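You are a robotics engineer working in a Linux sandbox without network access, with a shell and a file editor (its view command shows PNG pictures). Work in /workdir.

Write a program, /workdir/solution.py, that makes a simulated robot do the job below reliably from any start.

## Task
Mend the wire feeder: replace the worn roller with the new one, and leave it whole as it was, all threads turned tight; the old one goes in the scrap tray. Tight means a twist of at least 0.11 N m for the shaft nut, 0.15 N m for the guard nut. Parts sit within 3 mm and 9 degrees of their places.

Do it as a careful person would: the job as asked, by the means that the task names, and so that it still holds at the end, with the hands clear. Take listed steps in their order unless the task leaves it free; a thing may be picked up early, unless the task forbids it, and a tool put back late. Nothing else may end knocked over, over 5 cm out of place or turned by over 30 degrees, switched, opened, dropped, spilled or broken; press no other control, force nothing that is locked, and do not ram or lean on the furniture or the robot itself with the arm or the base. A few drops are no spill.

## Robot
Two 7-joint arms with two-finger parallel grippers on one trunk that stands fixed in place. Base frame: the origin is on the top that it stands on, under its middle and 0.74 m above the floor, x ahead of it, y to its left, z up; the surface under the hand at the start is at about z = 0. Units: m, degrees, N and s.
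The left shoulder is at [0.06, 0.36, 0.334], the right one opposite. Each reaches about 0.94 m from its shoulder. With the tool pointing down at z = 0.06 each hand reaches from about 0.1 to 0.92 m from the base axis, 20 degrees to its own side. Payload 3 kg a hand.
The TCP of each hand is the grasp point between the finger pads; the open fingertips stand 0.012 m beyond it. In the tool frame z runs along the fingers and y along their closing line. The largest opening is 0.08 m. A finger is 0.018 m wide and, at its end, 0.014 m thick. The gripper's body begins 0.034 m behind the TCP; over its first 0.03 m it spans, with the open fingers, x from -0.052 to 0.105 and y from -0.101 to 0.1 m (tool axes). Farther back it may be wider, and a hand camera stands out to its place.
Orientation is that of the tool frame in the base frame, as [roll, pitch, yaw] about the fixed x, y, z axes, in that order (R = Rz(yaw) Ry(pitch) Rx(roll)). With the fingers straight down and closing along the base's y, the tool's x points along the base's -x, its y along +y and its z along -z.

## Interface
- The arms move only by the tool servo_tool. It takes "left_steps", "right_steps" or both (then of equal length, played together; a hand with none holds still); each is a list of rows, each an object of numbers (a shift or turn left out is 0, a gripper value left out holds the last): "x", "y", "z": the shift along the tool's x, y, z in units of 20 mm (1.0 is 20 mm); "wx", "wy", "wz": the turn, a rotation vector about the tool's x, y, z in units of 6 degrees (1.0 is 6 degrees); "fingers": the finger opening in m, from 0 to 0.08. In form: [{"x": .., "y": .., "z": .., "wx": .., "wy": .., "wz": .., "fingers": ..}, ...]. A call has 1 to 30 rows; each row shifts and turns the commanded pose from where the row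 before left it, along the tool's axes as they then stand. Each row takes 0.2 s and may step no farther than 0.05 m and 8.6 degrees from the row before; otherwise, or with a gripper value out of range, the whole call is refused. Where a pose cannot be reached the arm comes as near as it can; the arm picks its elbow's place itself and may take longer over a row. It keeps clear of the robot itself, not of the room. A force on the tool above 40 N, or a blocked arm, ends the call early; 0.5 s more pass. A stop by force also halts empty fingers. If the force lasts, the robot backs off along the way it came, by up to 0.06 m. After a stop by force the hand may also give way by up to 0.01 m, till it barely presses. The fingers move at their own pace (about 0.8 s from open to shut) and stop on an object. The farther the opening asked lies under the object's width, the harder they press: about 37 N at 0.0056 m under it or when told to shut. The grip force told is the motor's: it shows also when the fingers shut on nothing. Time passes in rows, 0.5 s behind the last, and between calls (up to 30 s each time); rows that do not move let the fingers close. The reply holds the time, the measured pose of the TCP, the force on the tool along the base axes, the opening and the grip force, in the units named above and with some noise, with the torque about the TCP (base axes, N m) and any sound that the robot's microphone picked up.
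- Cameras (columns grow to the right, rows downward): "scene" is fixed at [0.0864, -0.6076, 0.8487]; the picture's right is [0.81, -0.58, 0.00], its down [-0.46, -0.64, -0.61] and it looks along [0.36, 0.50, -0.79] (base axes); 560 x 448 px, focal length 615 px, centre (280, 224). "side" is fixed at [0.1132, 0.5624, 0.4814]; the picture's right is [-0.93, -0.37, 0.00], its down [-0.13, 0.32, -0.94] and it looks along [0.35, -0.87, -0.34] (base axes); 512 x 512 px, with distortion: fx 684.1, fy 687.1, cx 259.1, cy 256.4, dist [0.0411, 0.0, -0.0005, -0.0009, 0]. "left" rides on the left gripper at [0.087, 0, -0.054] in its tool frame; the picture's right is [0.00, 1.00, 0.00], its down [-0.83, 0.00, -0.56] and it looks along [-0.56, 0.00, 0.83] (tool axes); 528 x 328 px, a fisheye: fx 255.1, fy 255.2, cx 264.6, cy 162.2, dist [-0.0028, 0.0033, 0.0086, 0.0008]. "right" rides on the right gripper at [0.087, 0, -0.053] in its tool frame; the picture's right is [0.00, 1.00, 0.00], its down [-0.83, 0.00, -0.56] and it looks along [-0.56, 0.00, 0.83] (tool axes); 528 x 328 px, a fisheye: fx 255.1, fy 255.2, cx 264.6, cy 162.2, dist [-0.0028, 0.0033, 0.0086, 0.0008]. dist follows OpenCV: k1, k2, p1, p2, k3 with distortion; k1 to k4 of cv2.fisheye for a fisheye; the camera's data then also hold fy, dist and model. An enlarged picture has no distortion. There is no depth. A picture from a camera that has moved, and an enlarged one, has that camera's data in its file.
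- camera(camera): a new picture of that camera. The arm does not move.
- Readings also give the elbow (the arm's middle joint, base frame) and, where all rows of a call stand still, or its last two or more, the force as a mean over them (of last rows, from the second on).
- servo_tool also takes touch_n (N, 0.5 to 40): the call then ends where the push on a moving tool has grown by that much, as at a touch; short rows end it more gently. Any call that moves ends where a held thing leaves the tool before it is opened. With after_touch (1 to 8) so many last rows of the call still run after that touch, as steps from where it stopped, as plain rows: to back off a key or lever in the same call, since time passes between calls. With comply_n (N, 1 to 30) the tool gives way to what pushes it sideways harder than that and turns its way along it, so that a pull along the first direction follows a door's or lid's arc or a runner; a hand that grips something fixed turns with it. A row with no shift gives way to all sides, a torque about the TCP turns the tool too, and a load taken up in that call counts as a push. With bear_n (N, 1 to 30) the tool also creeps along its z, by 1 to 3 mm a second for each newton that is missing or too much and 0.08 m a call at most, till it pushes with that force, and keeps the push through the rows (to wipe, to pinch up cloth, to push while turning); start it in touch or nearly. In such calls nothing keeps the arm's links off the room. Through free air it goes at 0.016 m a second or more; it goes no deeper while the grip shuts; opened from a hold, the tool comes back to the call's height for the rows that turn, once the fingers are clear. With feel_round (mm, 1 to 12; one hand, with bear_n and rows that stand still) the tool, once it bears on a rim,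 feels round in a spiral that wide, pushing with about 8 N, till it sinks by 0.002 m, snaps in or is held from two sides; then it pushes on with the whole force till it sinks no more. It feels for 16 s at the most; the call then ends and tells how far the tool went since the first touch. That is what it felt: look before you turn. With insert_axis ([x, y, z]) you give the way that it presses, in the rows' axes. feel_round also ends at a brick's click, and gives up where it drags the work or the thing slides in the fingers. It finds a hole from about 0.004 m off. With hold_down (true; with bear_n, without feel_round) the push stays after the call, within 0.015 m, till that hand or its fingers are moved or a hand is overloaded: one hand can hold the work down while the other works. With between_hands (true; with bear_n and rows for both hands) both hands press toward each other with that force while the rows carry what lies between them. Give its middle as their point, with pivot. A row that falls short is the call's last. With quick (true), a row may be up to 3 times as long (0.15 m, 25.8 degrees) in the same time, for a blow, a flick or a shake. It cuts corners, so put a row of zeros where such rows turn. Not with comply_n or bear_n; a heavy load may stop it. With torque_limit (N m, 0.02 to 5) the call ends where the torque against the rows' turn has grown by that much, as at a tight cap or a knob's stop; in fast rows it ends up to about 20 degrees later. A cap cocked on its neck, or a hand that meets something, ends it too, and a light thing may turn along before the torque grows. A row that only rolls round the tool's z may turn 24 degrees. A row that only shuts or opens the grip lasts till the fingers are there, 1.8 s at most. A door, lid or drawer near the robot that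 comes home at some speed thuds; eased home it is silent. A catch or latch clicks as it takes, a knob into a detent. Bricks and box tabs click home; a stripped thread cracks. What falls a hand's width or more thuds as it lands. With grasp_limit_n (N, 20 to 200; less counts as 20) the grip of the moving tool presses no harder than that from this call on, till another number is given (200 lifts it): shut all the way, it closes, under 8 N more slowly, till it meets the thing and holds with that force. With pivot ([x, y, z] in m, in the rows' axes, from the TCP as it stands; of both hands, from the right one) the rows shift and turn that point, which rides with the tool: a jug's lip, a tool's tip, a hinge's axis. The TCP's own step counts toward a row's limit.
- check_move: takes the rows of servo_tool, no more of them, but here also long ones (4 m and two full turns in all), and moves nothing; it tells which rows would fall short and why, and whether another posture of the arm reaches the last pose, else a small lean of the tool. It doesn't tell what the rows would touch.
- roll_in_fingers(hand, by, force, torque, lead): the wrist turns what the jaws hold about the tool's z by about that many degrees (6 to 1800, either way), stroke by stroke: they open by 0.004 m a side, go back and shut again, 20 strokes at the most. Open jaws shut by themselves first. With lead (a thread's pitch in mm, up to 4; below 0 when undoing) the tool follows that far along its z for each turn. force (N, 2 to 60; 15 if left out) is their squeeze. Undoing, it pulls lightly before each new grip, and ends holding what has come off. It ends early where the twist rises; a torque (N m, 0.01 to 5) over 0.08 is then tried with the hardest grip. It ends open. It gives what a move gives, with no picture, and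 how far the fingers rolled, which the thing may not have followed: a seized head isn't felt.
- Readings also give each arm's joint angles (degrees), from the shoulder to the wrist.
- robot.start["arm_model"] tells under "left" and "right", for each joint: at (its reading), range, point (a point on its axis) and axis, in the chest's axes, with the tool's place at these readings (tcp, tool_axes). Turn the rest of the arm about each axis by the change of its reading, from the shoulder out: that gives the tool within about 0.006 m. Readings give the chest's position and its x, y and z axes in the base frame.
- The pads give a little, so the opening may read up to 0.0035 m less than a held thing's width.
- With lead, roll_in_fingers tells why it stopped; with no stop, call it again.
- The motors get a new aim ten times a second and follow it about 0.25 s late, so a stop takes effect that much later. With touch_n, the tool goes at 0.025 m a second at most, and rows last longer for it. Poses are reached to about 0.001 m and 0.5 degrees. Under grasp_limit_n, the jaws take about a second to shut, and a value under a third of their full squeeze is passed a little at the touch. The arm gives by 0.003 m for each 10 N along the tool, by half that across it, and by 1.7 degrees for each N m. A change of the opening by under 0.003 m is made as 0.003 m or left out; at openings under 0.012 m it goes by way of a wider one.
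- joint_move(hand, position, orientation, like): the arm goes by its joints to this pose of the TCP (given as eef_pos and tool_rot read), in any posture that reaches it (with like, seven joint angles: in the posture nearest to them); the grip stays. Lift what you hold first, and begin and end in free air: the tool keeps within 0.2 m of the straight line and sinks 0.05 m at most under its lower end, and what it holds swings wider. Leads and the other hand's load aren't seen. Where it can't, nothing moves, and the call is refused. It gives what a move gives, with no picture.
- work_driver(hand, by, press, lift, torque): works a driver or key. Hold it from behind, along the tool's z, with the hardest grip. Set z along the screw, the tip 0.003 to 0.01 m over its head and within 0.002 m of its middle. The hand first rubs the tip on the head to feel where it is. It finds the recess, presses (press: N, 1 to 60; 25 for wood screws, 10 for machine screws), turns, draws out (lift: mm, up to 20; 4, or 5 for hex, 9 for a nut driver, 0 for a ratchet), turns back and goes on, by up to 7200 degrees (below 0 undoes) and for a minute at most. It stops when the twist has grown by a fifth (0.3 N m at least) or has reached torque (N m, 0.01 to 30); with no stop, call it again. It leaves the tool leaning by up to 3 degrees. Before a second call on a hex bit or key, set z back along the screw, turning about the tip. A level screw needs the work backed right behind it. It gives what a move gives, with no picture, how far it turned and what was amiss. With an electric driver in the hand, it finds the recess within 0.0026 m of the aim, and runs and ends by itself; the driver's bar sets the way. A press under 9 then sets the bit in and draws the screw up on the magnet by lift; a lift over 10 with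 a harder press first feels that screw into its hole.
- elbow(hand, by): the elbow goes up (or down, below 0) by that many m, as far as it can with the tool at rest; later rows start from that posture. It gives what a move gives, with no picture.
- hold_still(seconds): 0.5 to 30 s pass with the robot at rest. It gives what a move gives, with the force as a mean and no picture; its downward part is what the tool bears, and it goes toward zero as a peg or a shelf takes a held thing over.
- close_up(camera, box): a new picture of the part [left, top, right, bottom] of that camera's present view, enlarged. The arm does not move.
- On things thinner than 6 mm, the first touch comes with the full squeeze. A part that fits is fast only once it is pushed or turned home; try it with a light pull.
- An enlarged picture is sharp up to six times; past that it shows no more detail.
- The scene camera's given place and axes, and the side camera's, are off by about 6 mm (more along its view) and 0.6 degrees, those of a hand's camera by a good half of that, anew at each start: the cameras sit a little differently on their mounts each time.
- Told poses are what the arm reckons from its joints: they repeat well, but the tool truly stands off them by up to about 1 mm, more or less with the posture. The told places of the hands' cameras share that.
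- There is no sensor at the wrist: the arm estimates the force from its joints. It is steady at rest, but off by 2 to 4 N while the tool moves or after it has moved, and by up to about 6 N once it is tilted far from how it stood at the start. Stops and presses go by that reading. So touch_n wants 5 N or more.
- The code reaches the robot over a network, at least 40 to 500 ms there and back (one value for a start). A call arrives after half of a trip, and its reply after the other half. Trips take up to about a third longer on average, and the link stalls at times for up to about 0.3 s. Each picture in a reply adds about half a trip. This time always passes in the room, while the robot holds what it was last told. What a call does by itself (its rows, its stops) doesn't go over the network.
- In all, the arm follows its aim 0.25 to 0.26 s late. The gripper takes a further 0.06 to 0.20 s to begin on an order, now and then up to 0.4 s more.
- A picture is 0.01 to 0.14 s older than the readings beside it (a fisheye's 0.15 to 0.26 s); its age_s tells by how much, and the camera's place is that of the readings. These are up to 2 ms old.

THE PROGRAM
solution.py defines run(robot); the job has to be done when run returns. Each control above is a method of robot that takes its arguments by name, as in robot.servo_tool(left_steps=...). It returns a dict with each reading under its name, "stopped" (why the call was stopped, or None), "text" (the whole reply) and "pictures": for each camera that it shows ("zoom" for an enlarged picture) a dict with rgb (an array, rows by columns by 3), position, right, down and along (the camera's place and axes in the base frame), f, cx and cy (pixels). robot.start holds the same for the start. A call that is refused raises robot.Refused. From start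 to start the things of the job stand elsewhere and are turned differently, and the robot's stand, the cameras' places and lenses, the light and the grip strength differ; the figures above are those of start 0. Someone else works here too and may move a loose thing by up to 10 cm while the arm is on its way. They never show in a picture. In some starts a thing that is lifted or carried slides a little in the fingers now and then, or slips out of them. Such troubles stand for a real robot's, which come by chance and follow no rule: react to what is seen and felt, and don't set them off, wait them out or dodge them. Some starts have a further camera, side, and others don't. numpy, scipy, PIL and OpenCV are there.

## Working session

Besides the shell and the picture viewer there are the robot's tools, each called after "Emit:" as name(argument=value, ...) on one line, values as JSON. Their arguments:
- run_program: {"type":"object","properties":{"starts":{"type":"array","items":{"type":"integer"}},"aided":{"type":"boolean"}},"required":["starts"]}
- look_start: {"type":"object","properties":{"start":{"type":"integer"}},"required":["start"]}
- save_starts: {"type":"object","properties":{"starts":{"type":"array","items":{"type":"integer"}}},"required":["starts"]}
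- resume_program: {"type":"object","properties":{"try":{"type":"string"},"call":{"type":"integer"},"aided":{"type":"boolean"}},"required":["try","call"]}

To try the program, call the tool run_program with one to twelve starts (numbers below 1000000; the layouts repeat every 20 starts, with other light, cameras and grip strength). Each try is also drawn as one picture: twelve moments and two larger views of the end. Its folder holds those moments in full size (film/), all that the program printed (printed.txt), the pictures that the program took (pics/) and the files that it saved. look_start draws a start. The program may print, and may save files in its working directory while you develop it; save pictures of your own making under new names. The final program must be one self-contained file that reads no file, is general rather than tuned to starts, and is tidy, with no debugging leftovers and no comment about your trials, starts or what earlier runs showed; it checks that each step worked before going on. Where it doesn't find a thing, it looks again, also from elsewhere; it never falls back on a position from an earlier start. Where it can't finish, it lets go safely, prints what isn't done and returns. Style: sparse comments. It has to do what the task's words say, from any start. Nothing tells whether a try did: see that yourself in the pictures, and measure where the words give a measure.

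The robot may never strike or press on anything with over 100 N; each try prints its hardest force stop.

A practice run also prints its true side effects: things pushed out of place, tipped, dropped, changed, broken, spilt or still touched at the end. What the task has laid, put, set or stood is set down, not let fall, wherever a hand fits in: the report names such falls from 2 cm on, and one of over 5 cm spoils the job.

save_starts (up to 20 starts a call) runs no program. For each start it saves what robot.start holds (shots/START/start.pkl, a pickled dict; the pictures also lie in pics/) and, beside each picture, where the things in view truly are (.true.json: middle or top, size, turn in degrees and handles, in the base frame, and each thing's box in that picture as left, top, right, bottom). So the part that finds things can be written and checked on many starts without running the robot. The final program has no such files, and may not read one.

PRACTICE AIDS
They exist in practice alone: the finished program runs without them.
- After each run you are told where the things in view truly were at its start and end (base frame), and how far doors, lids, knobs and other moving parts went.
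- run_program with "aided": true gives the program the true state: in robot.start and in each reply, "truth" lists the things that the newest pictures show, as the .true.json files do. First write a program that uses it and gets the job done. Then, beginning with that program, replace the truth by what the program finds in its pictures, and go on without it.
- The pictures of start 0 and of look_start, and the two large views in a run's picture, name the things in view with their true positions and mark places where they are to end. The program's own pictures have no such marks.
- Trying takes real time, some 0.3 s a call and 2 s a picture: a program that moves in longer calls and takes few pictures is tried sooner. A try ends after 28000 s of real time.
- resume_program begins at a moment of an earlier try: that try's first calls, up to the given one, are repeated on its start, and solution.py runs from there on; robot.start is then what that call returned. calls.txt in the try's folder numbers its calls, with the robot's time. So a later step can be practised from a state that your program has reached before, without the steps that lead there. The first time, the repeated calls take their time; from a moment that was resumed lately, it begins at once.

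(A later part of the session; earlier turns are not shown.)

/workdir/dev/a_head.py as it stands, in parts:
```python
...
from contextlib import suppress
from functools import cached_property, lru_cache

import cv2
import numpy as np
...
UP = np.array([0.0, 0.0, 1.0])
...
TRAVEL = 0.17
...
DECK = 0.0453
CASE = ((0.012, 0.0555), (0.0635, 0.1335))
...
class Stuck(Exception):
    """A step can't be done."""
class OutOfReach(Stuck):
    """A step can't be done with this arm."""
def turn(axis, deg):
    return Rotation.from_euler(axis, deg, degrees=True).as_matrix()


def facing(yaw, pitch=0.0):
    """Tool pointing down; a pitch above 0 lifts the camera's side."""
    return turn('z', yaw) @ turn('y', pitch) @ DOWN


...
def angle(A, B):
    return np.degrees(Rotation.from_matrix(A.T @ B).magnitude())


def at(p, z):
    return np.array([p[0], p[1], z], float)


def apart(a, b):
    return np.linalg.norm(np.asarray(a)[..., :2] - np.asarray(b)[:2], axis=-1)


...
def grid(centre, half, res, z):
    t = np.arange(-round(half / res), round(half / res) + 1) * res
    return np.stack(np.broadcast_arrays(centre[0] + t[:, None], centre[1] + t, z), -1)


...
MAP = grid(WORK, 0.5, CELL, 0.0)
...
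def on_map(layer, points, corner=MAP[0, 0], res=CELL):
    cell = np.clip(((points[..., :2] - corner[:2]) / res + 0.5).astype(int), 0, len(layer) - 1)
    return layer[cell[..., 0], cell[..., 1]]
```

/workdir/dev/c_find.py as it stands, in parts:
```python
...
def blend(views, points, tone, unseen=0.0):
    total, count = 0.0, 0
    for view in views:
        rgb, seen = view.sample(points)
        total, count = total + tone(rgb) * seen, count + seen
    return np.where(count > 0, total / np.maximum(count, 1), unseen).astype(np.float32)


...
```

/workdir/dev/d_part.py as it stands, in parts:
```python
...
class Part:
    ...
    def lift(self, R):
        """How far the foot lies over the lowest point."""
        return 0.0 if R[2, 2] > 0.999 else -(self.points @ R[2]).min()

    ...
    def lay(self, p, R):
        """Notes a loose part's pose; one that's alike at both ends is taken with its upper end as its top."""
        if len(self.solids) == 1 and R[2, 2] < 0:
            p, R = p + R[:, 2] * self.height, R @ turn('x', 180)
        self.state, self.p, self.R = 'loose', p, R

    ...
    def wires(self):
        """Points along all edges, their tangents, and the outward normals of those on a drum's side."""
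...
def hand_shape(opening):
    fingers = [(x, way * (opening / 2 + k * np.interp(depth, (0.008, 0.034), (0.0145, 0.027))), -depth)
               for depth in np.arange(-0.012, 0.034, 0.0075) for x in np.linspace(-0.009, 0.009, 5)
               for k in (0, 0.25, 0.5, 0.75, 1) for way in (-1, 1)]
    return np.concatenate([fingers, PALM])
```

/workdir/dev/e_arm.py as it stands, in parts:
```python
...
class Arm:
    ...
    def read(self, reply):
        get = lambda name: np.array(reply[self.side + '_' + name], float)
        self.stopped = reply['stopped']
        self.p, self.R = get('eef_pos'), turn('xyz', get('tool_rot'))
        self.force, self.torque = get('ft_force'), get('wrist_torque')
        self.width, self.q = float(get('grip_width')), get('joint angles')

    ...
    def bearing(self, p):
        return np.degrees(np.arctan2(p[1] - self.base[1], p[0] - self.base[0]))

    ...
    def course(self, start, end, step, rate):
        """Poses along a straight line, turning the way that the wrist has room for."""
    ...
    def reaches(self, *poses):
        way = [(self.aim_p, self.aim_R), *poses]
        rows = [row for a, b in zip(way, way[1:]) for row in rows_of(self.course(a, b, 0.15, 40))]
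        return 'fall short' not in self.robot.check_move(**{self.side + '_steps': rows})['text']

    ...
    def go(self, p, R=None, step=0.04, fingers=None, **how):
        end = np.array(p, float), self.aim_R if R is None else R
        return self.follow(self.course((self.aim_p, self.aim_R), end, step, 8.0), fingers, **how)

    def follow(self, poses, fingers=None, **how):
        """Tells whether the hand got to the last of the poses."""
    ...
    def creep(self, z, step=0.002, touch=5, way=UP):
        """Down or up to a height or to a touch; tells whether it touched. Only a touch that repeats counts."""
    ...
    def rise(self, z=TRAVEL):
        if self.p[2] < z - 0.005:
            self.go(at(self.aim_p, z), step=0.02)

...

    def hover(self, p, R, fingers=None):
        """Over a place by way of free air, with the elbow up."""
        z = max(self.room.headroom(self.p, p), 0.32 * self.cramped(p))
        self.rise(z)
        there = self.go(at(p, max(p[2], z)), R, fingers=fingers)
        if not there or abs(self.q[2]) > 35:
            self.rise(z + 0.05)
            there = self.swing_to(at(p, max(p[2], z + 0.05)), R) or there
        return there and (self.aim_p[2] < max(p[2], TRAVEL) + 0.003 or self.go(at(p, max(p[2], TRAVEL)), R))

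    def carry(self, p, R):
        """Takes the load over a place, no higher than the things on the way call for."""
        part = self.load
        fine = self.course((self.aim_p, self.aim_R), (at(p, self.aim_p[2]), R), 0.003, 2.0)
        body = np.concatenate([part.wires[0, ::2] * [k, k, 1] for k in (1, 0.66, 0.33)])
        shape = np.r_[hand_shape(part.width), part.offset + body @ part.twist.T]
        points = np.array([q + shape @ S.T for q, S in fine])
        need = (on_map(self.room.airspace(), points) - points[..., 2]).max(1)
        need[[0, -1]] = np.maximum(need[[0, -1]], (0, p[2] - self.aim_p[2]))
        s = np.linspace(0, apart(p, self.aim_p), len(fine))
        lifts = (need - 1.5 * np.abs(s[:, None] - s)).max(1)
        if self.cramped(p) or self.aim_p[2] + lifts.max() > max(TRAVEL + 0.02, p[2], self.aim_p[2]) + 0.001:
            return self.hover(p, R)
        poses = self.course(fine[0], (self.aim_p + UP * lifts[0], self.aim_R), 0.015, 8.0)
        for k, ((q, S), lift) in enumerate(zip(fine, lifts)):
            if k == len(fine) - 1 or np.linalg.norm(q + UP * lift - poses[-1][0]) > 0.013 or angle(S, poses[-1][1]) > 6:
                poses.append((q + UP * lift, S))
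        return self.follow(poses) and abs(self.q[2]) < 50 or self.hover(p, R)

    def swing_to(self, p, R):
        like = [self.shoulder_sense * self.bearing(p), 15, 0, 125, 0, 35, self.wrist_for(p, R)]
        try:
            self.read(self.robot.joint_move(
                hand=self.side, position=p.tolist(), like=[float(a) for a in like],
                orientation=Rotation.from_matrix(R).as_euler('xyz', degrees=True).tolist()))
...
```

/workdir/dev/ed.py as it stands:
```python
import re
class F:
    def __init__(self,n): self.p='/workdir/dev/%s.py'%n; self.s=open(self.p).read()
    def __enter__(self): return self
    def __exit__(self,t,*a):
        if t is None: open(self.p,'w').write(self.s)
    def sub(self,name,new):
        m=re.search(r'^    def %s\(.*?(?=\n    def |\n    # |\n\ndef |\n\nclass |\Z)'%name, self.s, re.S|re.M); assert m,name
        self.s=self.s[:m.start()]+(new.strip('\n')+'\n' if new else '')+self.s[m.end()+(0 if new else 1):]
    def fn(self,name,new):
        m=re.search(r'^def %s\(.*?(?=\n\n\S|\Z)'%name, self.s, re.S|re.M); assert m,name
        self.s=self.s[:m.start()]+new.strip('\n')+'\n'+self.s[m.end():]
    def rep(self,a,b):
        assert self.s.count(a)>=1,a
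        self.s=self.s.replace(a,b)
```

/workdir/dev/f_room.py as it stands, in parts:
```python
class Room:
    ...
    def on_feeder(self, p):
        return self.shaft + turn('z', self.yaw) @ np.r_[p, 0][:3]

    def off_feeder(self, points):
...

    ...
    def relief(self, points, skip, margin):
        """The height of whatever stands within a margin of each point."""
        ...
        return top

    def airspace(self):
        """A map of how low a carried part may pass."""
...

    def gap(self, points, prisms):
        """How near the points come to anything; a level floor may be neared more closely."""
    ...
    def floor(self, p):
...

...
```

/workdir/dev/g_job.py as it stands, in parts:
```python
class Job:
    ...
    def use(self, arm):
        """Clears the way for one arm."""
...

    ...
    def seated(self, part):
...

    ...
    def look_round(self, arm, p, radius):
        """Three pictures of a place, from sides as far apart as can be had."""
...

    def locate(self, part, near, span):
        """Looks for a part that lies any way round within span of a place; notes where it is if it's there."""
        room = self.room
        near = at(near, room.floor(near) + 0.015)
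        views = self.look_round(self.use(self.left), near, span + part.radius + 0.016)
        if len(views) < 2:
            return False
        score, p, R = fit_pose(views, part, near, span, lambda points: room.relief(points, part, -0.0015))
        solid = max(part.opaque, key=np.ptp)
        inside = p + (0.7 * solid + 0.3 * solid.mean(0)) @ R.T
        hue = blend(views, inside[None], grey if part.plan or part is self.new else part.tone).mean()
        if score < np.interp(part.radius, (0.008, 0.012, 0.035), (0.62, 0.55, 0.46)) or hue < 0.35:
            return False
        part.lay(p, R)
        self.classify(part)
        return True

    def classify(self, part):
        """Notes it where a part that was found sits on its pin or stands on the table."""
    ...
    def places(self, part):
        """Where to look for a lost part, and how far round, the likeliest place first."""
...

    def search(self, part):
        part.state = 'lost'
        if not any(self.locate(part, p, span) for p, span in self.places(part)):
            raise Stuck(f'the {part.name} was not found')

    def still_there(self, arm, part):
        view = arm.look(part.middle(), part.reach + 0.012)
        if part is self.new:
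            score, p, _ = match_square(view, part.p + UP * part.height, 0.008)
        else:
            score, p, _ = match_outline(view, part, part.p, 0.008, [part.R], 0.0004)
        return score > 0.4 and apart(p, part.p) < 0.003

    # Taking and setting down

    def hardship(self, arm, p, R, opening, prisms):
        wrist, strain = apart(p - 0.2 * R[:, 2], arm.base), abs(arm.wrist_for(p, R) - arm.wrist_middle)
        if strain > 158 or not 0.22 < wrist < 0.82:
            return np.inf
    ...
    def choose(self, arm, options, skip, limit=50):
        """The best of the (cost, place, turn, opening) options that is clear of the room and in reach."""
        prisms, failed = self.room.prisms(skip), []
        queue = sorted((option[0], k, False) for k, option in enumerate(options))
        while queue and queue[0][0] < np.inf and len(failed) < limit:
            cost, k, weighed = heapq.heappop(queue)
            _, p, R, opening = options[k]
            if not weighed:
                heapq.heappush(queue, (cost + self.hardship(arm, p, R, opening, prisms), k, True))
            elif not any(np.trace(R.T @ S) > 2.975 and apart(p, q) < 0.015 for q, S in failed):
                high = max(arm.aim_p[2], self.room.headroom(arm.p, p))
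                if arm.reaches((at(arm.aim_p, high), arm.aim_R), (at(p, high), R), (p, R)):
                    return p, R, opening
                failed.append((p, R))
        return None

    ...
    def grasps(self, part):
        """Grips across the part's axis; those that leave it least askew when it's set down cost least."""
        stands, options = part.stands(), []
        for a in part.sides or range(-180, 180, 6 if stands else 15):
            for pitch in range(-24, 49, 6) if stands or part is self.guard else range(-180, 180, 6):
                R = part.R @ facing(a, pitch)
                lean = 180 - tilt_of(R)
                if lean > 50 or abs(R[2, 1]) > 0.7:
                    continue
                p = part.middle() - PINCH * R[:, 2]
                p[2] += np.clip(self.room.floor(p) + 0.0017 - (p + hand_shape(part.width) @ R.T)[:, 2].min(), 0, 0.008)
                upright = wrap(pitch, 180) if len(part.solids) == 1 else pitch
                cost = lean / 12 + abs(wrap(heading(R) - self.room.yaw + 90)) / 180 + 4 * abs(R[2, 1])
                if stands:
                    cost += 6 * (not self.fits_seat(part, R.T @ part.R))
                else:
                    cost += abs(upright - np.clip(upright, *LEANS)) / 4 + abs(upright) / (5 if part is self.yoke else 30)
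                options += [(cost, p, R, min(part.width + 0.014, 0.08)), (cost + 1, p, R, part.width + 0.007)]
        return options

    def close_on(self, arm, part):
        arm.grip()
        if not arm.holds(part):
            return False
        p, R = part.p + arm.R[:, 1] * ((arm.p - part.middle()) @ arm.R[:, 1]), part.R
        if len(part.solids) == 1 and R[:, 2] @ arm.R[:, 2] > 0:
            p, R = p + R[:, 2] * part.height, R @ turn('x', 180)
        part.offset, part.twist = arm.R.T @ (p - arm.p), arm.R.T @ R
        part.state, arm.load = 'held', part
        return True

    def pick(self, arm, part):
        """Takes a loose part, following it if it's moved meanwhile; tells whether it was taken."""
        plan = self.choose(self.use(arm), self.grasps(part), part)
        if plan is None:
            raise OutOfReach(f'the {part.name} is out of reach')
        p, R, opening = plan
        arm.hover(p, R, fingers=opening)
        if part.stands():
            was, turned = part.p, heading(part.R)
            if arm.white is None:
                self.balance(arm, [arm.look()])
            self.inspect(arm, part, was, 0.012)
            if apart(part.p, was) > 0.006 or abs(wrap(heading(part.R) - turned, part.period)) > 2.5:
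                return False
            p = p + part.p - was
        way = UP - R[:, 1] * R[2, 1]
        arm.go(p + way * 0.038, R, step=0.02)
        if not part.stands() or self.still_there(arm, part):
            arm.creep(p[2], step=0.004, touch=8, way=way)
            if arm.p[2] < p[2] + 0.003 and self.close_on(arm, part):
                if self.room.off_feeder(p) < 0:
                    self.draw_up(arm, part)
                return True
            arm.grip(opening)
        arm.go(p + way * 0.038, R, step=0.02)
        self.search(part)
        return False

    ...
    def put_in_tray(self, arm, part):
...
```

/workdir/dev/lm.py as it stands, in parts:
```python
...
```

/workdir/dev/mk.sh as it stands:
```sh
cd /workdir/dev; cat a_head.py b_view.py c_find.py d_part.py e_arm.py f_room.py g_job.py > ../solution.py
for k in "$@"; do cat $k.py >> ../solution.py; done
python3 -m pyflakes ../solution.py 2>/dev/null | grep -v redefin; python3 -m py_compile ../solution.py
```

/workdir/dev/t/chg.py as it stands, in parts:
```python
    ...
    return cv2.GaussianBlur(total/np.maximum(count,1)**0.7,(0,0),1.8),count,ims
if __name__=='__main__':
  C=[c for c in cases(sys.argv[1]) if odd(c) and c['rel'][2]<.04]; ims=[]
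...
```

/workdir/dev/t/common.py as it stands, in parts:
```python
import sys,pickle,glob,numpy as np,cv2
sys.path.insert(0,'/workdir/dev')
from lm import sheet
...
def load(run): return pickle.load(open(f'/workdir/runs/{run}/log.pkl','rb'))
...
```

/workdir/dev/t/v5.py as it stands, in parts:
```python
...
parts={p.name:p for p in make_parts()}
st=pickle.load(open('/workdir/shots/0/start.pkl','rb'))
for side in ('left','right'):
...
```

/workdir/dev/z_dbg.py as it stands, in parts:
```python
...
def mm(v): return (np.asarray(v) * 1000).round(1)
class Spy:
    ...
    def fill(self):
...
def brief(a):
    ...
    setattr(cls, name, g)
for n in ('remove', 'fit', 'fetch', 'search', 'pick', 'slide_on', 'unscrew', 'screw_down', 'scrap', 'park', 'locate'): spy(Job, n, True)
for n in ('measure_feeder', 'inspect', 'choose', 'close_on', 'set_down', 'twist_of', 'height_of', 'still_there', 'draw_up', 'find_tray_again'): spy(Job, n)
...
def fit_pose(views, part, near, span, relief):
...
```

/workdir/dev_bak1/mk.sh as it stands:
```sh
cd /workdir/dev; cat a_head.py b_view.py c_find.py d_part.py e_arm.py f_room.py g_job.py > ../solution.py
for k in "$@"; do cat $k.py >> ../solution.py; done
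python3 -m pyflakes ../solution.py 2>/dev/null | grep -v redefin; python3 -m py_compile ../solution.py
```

```bash
cd /workdir; cat dev/t/common.py | head -30; cat > dev/t/gmap.py <<'E'
import sys, pickle; sys.path.insert(0, '/workdir')
import numpy as np, importlib.util
src = ''.join(open('/workdir/dev/%s.py' % n).read() for n in 'a_head b_view c_find d_part e_arm f_room g_job'.split())
exec(src)
from multiprocessing import Pool
class Fake:
    Refused = Exception
    start = pickle.load(open('/workdir/shots/0/start.pkl', 'rb'))
    def check_move(self, **k): return {'text': ''}
def make(shaft=(0.368, -0.13, 0)):
    j = Job(Fake()); r = j.room
    r.shaft, r.yaw, r.tray, r.tray_yaw = np.array(shaft), 0.0, np.array([0.4, -0.4, 0]), 0.0
    r.unknown = np.zeros(MAP.shape[:2]); r.table = np.ones(MAP.shape[:2])
    return j
def one(a):
    name, how, x, y = a
    j = make(); r = j.room
    k = [p.name for p in j.parts].index(name); part = j.parts[k]
    for i, p in enumerate(j.parts[:-1]):
        j.seated(p)
        if i <= k: p.state = 'lost'
    rng = np.random.default_rng(x * 1000 + y + 100000)
    R = turn('z', rng.uniform(0, 360)) @ turn('x', how)
    c = r.shaft + [x / 1e3, y / 1e3, 0]
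    foot = at(c - R[:, 2] * part.height / 2, DECK + part.lift(R))
    pts = foot + part.wires[0] @ R.T
    if (r.relief(pts, part, 0.0) > pts[:, 2] + 0.001).any(): return '#'
    part.lay(foot, R)
    if j.choose(j.left, j.grasps(part), part): return '.'
    if hasattr(j, 'drags') and j.choose(j.left, [o[:4] for o in j.drags(part)], part): return 'd'
    return 'X'
if __name__ == '__main__':
    cases = [c.split(':') for c in sys.argv[1:]]
    xs, ys = range(-45, 70, 7), range(-70, 85, 7)
    with Pool(8) as pool:
        maps = [np.array(pool.map(one, [(n.replace('_', ' '), int(h), x, y) for y in ys for x in xs])).reshape(len(ys), -1) for n, h in cases]
    print('   '.join('%-17s' % ':'.join(c) for c in cases))
    for i in range(len(ys))[::-1]: print('   '.join(''.join(m[i]) for m in maps), ys[i])
    print('   '.join('%-17s' % ('%.2f %.2f' % ((m == 'X').sum() / (m != '#').sum(), (m == 'd').sum() / (m != '#').sum())) for m in maps))
E
nproc; time OMP_NUM_THREADS=1 OPENBLAS_NUM_THREADS=1 python3 dev/t/gmap.py collar:0 collar:90 shaft_nut:90 shaft_nut:180 worn_roller:0 worn_roller:90
```

```text
import sys,pickle,glob,numpy as np,cv2
sys.path.insert(0,'/workdir/dev')
from lm import sheet
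np.set_printoptions(precision=4,suppress=True,linewidth=200)
def load(run): return pickle.load(open(f'/workdir/runs/{run}/log.pkl','rb'))
def truth(L):
    T={}
    for l in L:
        for t in l.get('truth') or []: T.setdefault(t['name'],t)
    return T
ST=[1,2,3,4,9,11,12,13,15,16,18,19]
def src(*n): return ''.join(open(f'/workdir/dev/{k}.py').read() for k in n)
def rgb_of(l): return cv2.imdecode(l['pic']['rgb'],1)
def view_of(l,View):
    pic=dict(l['pic']); pic['rgb']=rgb_of(l); return View(pic,l['R'],l['w'],l['fix'],l['white'])
def near(L,t): return min(L,key=lambda l:abs(l['t']-t))
2
collar:0            collar:90           shaft_nut:90        shaft_nut:180       worn_roller:0       worn_roller:90   
...X#########X...   X.XX#########.XXX   X.X############XX   ..X###########...   .###############.   X.##############X 84
...XXX######XX...   .XX.XXX#####XXX..   .XXX##########X..   ...XX########X...   ...############..   XX#X###########X. 77
...XXXXX###XXX...   ...XXXXXX##XXXXX.   ...XXXX#####XX.X.   ...XXXXX####XX...   ...X#########X...   ...X#X#######..X. 70
....XXXX####X....   ...X.XXX####XX...   ..XXXX######XXX..   ...XXX######X....   ...X#########X...   ..XX.########XXX. 63
.....#######.....   ...XXX######XX...   ...XX########X...   ....X#######XX...   ...X#X#######X...   .X.##########.... 56
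.....######XXX...   ....X.#####XX....   ....########.....   ....########XX...   ...##X#######....   .X..#########.... 49
....X######XXX...   ....XX#####XXXX..   ....X#######XX...   ...XX#######XX...   ...##..#######...   ....#########.... 42
...XXX#######....   ...XXXXX#####X...   ...XX########....   ...XX#########...   ....#########.#..   .X..##########... 35
...XXXXX###X.....   ...XXXXX#####.X..   ...XX.#X######...   ...XX#########...   .....########.#..   ...X#.#########.. 28
....X########....   ..XXX########XX..   ..X###########...   ...X##########...   ....#########.#..   .......#######... 21
...X#######X.....   ..XX#######XXXX..   ...########X#X...   ...##########....   ...############..   ....X#######..... 14
...########XX....   ...#######XXX....   ...########XXX...   ...########XX....   ...###.######....   ....#######X..... 7
...########XX....   .XX########XXX...   .XX########.XX...   ...########XXX...   ...###.X###XX....   ..X#######....... 0
...########XX....   ..X#######XXX....   ..##########.....   ...########XXX...   ...###.######....   ....X#######..... -7
....#######XX....   ...X######XXX.X..   ...#########.XX..   ...##########....   ...############..   ....#########.#.. -14
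....X########....   ...XX########....   ...###########...   ...X##########...   ....#########.#..   ..X..#.#######... -21
...XXXXX###X.....   ...XXXXXX####X.X.   .X.XX#########...   ...XX#########...   .....########.#..   ...X##########... -28
....XX#######....   ...XXX#XX####..X.   ...XX#########...   ....X#########...   ....#########.#..   ....##########... -35
....X######XX....   ..XXX######XXX...   ..XXX#######XX.X.   .....#######X....   ...##..#######...   ..X#.#########... -42
.....######XX....   ...XX######XX....   ...XX#######X....   ....########X....   ...##.#######....   ...#########..... -49
.....#######.....   ...X.######.XX...   ...X.########....   .....#######.....   ....#.#######....   ...X.#######..... -56
......XX####.....   ..X..XXX####.X...   ..X..X######.....   ......######.....   ....#########....   .XX..#######..... -63
........###......   .....X.XX##XX....   .....X.X####X....   ........####.....   .....########....   ..X..########.... -70
0.25 0.00           0.48 0.00           0.32 0.00           0.21 0.00           0.06 0.00           0.16 0.00        
real	5m13.452s
user	10m4.928s
sys	0m2.182s
```

```bash
cd /workdir; c() { sed 's/  */ /g; s/\[ /[/g; s/ \]/]/g' | cut -c1-${1:-190}; }; sed -n 94,110p runs/035_start222/log.txt | c 100 | cut -d'(' -f2 | sort | uniq -c | sort -rn | head; grep -A60 "SLIP" runs/040_start245/log.txt | grep "locate collar\|fit_pose" | c 100 | sed -n 9,24p; grep -h "choose L \[1176\]" runs/040*/log.txt | c
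```

```text
      1 row 5: the arm would meet the other arm; short by 0.051 m and 27.0 degre
      1 row 5: the arm would meet the other arm; short by 0.038 m and 20.0 degre
      1 row 4: the arm would meet the other arm; short by 0.048 m and 29.0 de
      1 row 4: the arm would meet the other arm; short by 0.041 m and 23.0 de
      1 row 4: the arm would meet the other arm; short by 0.035 m and 22.0 de
      1 row 4: the arm would meet the other arm; short by 0.035 m and 22.0
      1 row 4: the arm would meet the other arm; short by 0.024 m and 14.0
      1 row 3: the arm would meet the other arm; short by 0.112 m and 33.0 degre
      1 row 3: the arm would meet the other arm; short by 0.08 m and 12.0 degree
      1 row 3: the arm would meet the other arm; short by 0.078 m and 20.0 degre
 491.8 > locate collar [230. -74. 0.] 0.0206 #251
 512.9 fit_pose 3 views 0.43 [225.3 -54.4 30.6] t78 true [366 -57 49] y-89.0 t0
 512.9 > locate collar [368.4 -53.3 101.6] 0.0306 #263
 534.9 fit_pose 3 views 0.53 [366.2 -58.1 48.6] t4 true [366 -57 49] y-89.0 t0
 555.1 > locate collar [327.5 -514.5 0.] 0.0206 #285
 555.1 > locate collar [326. -540. 0.] 0.0206 #285
 577.6 > locate collar [308. -444. 0.] 0.0206 #296
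 622.6 fit_pose 3 views 0.40 [319.9 -442.5 6.7] t100 true [366 -57 49] y-89.0 t0
 403.9 choose L [1176] worn roller -> None
 385.7 choose L [1176] worn roller -> None
 428.9 choose L [1176] worn roller -> ([235.8 -212.5 23.] y-111/p0 0.0454)
 495.1 choose L [1176] worn roller -> ([428.1 -350.4 26.9] y-28/p-10 0.0454)
 568.4 choose L [1176] worn roller -> ([428.4 -350.7 26.6] y152/p10 0.0454)
 663.3 choose L [1176] worn roller -> ([355.8 -323.8 22.9] y138/p-0 0.0454)
 717.8 choose L [1176] worn roller -> ([428.3 -334.5 26.8] y151/p10 0.0454)
 354.9 choose L [1176] worn roller -> ([476.5 -377.6 28.5] y-84/p-20 0.0454)
 543.8 choose L [1176] worn roller -> ([278.4 -360. 23.2] y-178/p-0 0.0454)
```

```bash
cd /workdir; grep "> scrap L" runs/040_start241/log.txt runs/035_start222/log.txt; cat > dev/x_t.py <<'E'


def run(robot):
    global SPY, JOB
    SPY = Spy(robot).fill(); JOB = j = Job(SPY); r = j.room
    r.shaft, r.yaw = np.array([0.3685, -0.2295, 0]), 0.0
    r.unknown = np.zeros(MAP.shape[:2]); r.skyline[:] = TRAVEL
    for p in j.parts: p.state = 'lost'
    part = j.worn; part.offset = np.array([0, 0, 0.019]); part.twist = facing(-90).T
    j.set_down = lambda arm, part, plan: (mm(plan[0]), brief(plan[1]))
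    for rest, yaw in (((0.30, -0.62, 0.38), 0), ((0.40, -0.74, 0.38), 0), ((0.30, -0.76, 0.38), 0), ((0.55, -0.66, 0.38), 0), ((0.22, -0.76, 0.38), -60)):
        j.right.hover(np.array(rest), facing(yaw))
        for tray, ty in (((0.247, -0.44, 0), 167), ((0.273, -0.419, 0), -93)):
            r.tray, r.tray_yaw = np.array(tray), ty
            try: print(rest, tray, j.put_in_tray(j.left, part))
            except Stuck as e: print(rest, tray, e)
E
bash dev/mk.sh z_dbg x_t
```

```text
runs/040_start241/log.txt: 403.9   > scrap L worn roller #197
runs/035_start222/log.txt: 372.3   > scrap L worn roller #192
```

Emit:
resume_program(try="035_start222", call=192)

```text
start 222: the program ran to its end; ended at 466 s after 335 calls; force stops 0; side effects: wf roller worn is still touched; wf yoke is still touched; picture: runs/041_start222/film.png
truly, at the start (base frame, m): new roller middle [0.257, -0.205, 0.008], turned -129.0 degrees; shaft collar middle [0.368, -0.23, 0.069], turned -90.0 degrees; pressure yoke middle [0.395, -0.23, 0.06], turned -90.0 degrees; roller guard middle [0.368, -0.23, 0.106], turned -90.0 degrees; shaft nut middle [0.368, -0.23, 0.082], turned -90.0 degrees; guard nut middle [0.368, -0.278, 0.109], turned -90.0 degrees; worn roller middle [0.368, -0.23, 0.057], turned -90.0 degrees; scrap top [0.247, -0.44, 0.004], turned 167.0 degrees; spool nut middle [0.38, -0.1, 0.098], turned -90.0 degrees; wire spool middle [0.38, -0.1, 0.068], turned -90.0 degrees; feeder leaflet middle [0.603, -0.194, 0.133], turned -91.0 degrees; scrap tray middle [0.247, -0.44, 0.015], turned 167.0 degrees; centre disc middle [0.475, 0.17, 0.014], turned 90.0 degrees; spoon leaf middle [0.395, 0.232, 0.034], turned -90.0 degrees; petal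 holder middle [0.475, 0.255, 0.019], turned -90.0 degrees; stem sleeve middle [0.265, 0.16, 0.028], turned 90.0 degrees
truly, at the end (base frame, m): new roller middle [0.257, -0.205, 0.008], turned -129.0 degrees; shaft collar middle [0.322, 0.086, 0.004], turned 60.0 degrees; pressure yoke middle [0.221, -0.759, 0.361], turned -150.0 degrees; roller guard middle [0.25, -0.003, 0.011], turned -90.0 degrees; shaft nut middle [0.346, 0.029, 0.009], turned -132.0 degrees; guard nut middle [0.258, -0.131, 0.01], turned -96.0 degrees; worn roller middle [0.368, -0.23, 0.095], turned -90.0 degrees; scrap top [0.247, -0.44, 0.004], turned 167.0 degrees; spool nut middle [0.38, -0.1, 0.098], turned -90.0 degrees; wire spool middle [0.38, -0.1, 0.068], turned -90.0 degrees; feeder leaflet middle [0.603, -0.194, 0.133], turned -91.0 degrees; scrap tray middle [0.247, -0.44, 0.015], turned 167.0 degrees; stem sleeve middle [0.265, 0.16, 0.028], turned 90.0 degrees; centre disc middle [0.475, 0.17, 0.014], turned 90.0 degrees
(0.3, -0.62, 0.38) (0.247, -0.44, 0) the tray is out of reach
(0.3, -0.62, 0.38) (0.273, -0.419, 0) (array([ 281.4, -427.9,   30.2]), 'y142/p25')
(0.4, -0.74, 0.38) (0.247, -0.44, 0) the tray is out of reach
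(0.4, -0.74, 0.38) (0.273, -0.419, 0) (array([ 281.4, -427.9,   30.2]), 'y142/p25')
(0.3, -0.76, 0.38) (0.247, -0.44, 0) the tray is out of reach
(0.3, -0.76, 0.38) (0.273, -0.419, 0) (array([ 281.4, -427.9,   30.2]), 'y142/p25')
(0.55, -0.66, 0.38) (0.247, -0.44, 0) the tray is out of reach
(0.55, -0.66, 0.38) (0.273, -0.419, 0) (array([ 281.4, -427.9,   30.2]), 'y142/p25')
(0.22, -0.76, 0.38) (0.247, -0.44, 0) the tray is out of reach
(0.22, -0.76, 0.38) (0.273, -0.419, 0) (array([ 281.4, -427.9,   30.2]), 'y142/p25')
```

```bash
cd /workdir; python3 - <<'E'
import sys; sys.path.insert(0,'/workdir/dev')
from ed import F
with F('e_arm') as f:
    f.sub('cramped', '''
    def detour(self, a, b):
        """A corner that keeps the way between two places off the arm's own base, where that's needed."""
        if apart(a, b) < 0.15 or apart(np.linspace(a, b, 20)[4:-4], self.base).min() > 0.3:
            return []
        return [self.base + turn('z', (self.bearing(a) + self.bearing(b)) / 2) @ [0.39, 0, 0]]

    def flight(self, p, R, z):
        """Poses that lead over a place at a given height."""
        return [(at(self.aim_p, max(z, self.aim_p[2])), self.aim_R), *((at(q, z), R) for q in self.detour(self.p, p)), (at(p, z), R)]
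''')
    f.sub('hover', '''
    def hover(self, p, R, fingers=None):
        """Over a place by way of free air, with the elbow up."""
        corners = [*self.detour(self.p, p), p]
        z = self.room.headroom(self.p, *corners)
        self.rise(z)
        there = all(self.go(at(q, max(p[2], z)), R, fingers=fingers) for q in corners)
        if not there or abs(self.q[2]) > 35:
            self.rise(z + 0.05)
            there = self.swing_to(at(p, max(p[2], z + 0.05)), R) or there
        return there and (self.aim_p[2] < max(p[2], TRAVEL) + 0.003 or self.go(at(p, max(p[2], TRAVEL)), R))
''')
    f.sub('flight', '')
    f.sub('carry', '''
    def carry(self, p, R):
        """Takes the load over a place, no higher than the things on the way call for."""
        part, z = self.load, self.aim_p[2]
        corners = self.room.gates(self.p, p) or self.detour(self.p, p)
        corners = np.array([at(q, z) for q in (self.aim_p, *corners, p)])
        marks = np.cumsum([0, *np.linalg.norm(np.diff(corners, axis=0), axis=1)])
        turns = [S for _, S in self.course((corners[0], self.aim_R), (corners[-1], R), 0.002, 2.0)]
        s = np.linspace(0, marks[-1], len(turns))
        way = np.transpose([np.interp(s, marks, c) for c in corners.T])
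        body = np.concatenate([part.wires[0, ::2] * [k, k, 1] for k in (1, 0.66, 0.33)])
        shape = np.r_[hand_shape(part.width), part.offset + body @ part.twist.T]
        points = way[:, None] + shape @ np.swapaxes(turns, 1, 2)
        need = (on_map(self.room.airspace(), points) - points[..., 2]).max(1)
        need[[0, -1]] = np.maximum(need[[0, -1]], (0, p[2] - z))
        way[:, 2] += (need - 1.5 * np.abs(s[:, None] - s)).max(1)
        if way[:, 2].max() > max(TRAVEL + 0.02, p[2], z) + 0.001:
            return self.hover(p, R)
        poses = self.course((self.aim_p, self.aim_R), (way[0], self.aim_R), 0.015, 8.0)
        for k, (q, S) in enumerate(zip(way, turns)):
            if k == len(way) - 1 or np.linalg.norm(q - poses[-1][0]) > 0.013 or angle(S, poses[-1][1]) > 6:
                poses.append((q, S))
        return self.follow(poses) and abs(self.q[2]) < 50 or self.hover(p, R)
''')
with F('f_room') as f:
    f.sub('headroom', '''
    def headroom(self, *corners):
        """The height at which the hand can travel and turn along a way."""
        return on_map(self.skyline, np.linspace(corners[:-1], corners[1:], 30)).max()

    def gates(self, a, b):
        """Corners that take a load the short way on or off the feeder, over the open side of its deck."""
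        corners = []
        for p, q in ((a, b), (b, a)):
            x, y, _ = (p - self.shaft) @ turn('z', self.yaw)
            beyond = (q - self.shaft) @ turn('z', self.yaw)[:, 0] > CASE[0][0] + CASE[1][0]
            if self.off_feeder(p) < 0 < self.off_feeder(q) and x < 0.01 and not beyond:
                corners.append(self.on_feeder((CASE[0][0] - CASE[1][0] - 0.03, y)))
        return corners
''')
with F('g_job') as f:
    f.rep('''                high = max(arm.aim_p[2], self.room.headroom(arm.p, p))
                if arm.reaches((at(arm.aim_p, high), arm.aim_R), (at(p, high), R), (p, R)):''',
'''                corners = [*arm.detour(arm.p, p), p]
                high = max(arm.aim_p[2], self.room.headroom(arm.p, *corners))
                if arm.reaches((at(arm.aim_p, high), arm.aim_R), *((at(q, high), R) for q in corners), (p, R)):''')
    f.sub('locate', '''
    def locate(self, part, near, span):
        """How well the part is seen within span of a place, lying any way round (above 0: surely), and its pose."""
        room = self.room
        near = at(near, room.floor(near) + 0.015)
        views = self.look_round(self.use(self.left), near, span + part.radius + 0.016)
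        if len(views) < 2:
            return -1.0, None, None
        score, p, R = fit_pose(views, part, near, span, lambda points: room.relief(points, part, -0.0015))
        solid = max(part.opaque, key=np.ptp)
        inside = p + (0.7 * solid + 0.3 * solid.mean(0)) @ R.T
        hue = blend(views, inside[None], grey if part.plan or part is self.new else part.tone).mean()
        return score - np.interp(part.radius, (0.008, 0.012, 0.035), (0.62, 0.55, 0.46)) - 0.5 * (hue < 0.35), p, R
''')
    f.sub('search', '''
    def search(self, part):
        """Finds a lost part; failing a sure sighting, a fair one near its last place is left to the jaws to prove."""
        part.state, best = 'lost', (-0.13, None, None)
        for near, span in self.places(part):
            score, p, R = self.locate(part, near, span)
            if score > 0:
                break
            if p is not None and part.p is not None:
                score -= 0.5 * apart(p, part.p)
            best = max(best, (score, p, R), key=lambda sighting: sighting[0])
        else:
            _, p, R = best
        if p is None:
            raise Stuck(f'the {part.name} was not found')
        part.lay(p, R)
        self.classify(part)
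''')
    f.rep('''                options += [(cost, p, R, min(part.width + 0.014, 0.08)), (cost + 1, p, R, part.width + 0.007)]
''', '''                options += [(cost, p, R, min(part.width + 0.014, 0.08)), (cost + 1, p, R, part.width + 0.007)]
                if not stands and lean < 25:
                    options += [(cost + 3, p + at(R[:, 0], 0) * k, R, part.width + 0.007) for k in (-0.005, 0.005)]
''')
    f.rep('''    def close_on(self, arm, part):''', '''    def pushes(self, arm, part):
        """Where the shut fingers can push a part from, toward open space on its own level, and how far."""
        room, options = self.room, []
        points, prisms = part.p + part.wires[0, ::3] @ part.R.T, room.prisms(part)
        centre, low = points.mean(0), points[:, 2].min()
        around = grid(centre, 0.13, 0.001, 0)
        heights = room.relief(around, part, -0.001)
        under = lambda q: on_map(heights, q, around[0, 0], 0.001)
        for way, length in product(range(0, 360, 20), (0.015, 0.03, 0.05)):
            d = turn('z', way)[:, 0]
            swept = points + np.linspace(0.004, length, 6)[:, None, None] * d
            if (under(swept) > swept[..., 2] + 0.003).any() or under(centre + (length + 0.012) * d) < low - 0.012:
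                continue
            end = centre + length * d
            crowd = np.mean(under(grid(end, part.radius + 0.018, 0.003, 0)) > low + 0.004)
            if on_map(room.table, end) < part.radius + 0.01:
                continue
            for yaw, pitch in product(range(way, way + 360, 90), (0, 24, -24)):
                R = facing(yaw, pitch)
                hand = hand_shape(0.0) @ R.T
                z = max(low + 0.002, centre[2] - 0.004) - hand[:, 2].min()
                front = (hand[z + hand[:, 2] < points[:, 2].max() + 0.002] @ d).max()
                p = at(centre + d * (((points - centre) @ d).min() - front - 0.003), z)
                travel = d * (length + 0.003)
                if all(room.gap(p + k * travel + hand, prisms) > 0.001 for k in (0, 0.5, 1)):
                    options.append((40 * crowd + abs(pitch) / 24 + 10 * length, p, R, 0.0, travel))
        return options

    def nudge(self, arm, part):
        """Pushes a part out of a place where the jaws can't get round it; tells whether it could try."""
        plan = 0.28 < apart(part.p, arm.base) < 0.77 and self.choose(arm, self.pushes(arm, part), part)
        if plan:
            p, R, opening, travel = plan
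            arm.hover(p, R, fingers=opening)
            arm.go(p + UP * 0.04, R, step=0.02)
            if not arm.creep(p[2], step=0.003):
                arm.go(p + travel, R, step=0.002, touch_n=10)
            arm.go(arm.aim_p - 0.003 * travel / np.linalg.norm(travel), touch_n=10)
            self.search(part)
        return bool(plan)

    def close_on(self, arm, part):''')
    f.rep('''        if plan is None:
            raise OutOfReach(f'the {part.name} is out of reach')
        p, R, opening = plan
        arm.hover(p, R, fingers=opening)''', '''        if plan is None:
            if self.nudge(arm, part):
                return False
            raise OutOfReach(f'the {part.name} is out of reach')
        p, R, opening = plan
        arm.hover(p, R, fingers=opening)''')
    f.rep("            _, p, R, opening = options[k]\n", "            p, R, opening = options[k][1:4]\n")
    f.rep("                    return p, R, opening\n", "                    return options[k][1:]\n")
    f.rep("    def pushes(self, arm, part):", "    def pushes(self, part):")
    f.rep("self.pushes(arm, part)", "self.pushes(part)")
with F('a_head') as f:
    f.rep("from functools import cached_property, lru_cache\n", "from functools import cached_property, lru_cache\nfrom itertools import product\n")
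with F('z_dbg') as f:
    f.rep("'park', 'locate'): spy", "'park', 'locate', 'nudge'): spy")
E
sed -i "s/    if hasattr(j, 'drags').*/    if j.choose(j.left, j.pushes(part), part): return 'd'/; s/xs, ys = .*/xs, ys = range(-45, 70, 9), range(-70, 85, 13)/; s/Pool(8)/Pool(2)/; s/%-17s/%-13s/g" dev/t/gmap.py; bash dev/mk.sh z_dbg y_drop; time OMP_NUM_THREADS=1 OPENBLAS_NUM_THREADS=1 python3 dev/t/gmap.py collar:0 collar:90 shaft_nut:90 shaft_nut:180 worn_roller:90
```

```text
collar:0        collar:90       shaft_nut:90    shaft_nut:180   worn_roller:90
...XXXXXXX...   .d.XXXX#XXd..   .d.X#####Xd..   ...XX####X...   dd.######.#.. 73
....X####X...   ...XX####Xd..   ...d######...   ...d######...   .d.########d. 60
....#X###Xd..   ..dX#####Xd..   ..dX#####Xdd.   ....#####Xd..   ..d#######... 47
...dXXX###...   ...dX#####.d.   ..d.#######d.   ...d#######..   .dd.########. 34
...X######...   .ddX####X#X..   ..d########..   ...########..   ...dd######.. 21
...#####XX...   ..X#####Xdd..   ..#######Xd..   ..#######X...   ..d#######... 8
...#####XX...   .dX######X...   ..#######....   ..#######X...   ..d.####d.... -5
...#######...   .d.#######X..   ...########..   ...########..   ..d..#######. -18
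....XXX###...   ...dXXX#.#...   ...d#######..   ....X######..   ...########.. -31
....#####X...   ..d.#####Xd..   ..dX#####.d..   ....#####X...   ..d#######... -44
....#####....   ...d#####X...   ...d######...   ....######...   ...#######... -57
.......##....   ....ddX##....   ..d.dX####...   ......###....   ..d.#####.... -70
0.21 0.02       0.25 0.18       0.09 0.20       0.10 0.04       0.00 0.20    
real	2m54.607s
user	5m17.176s
sys	0m3.932s
```

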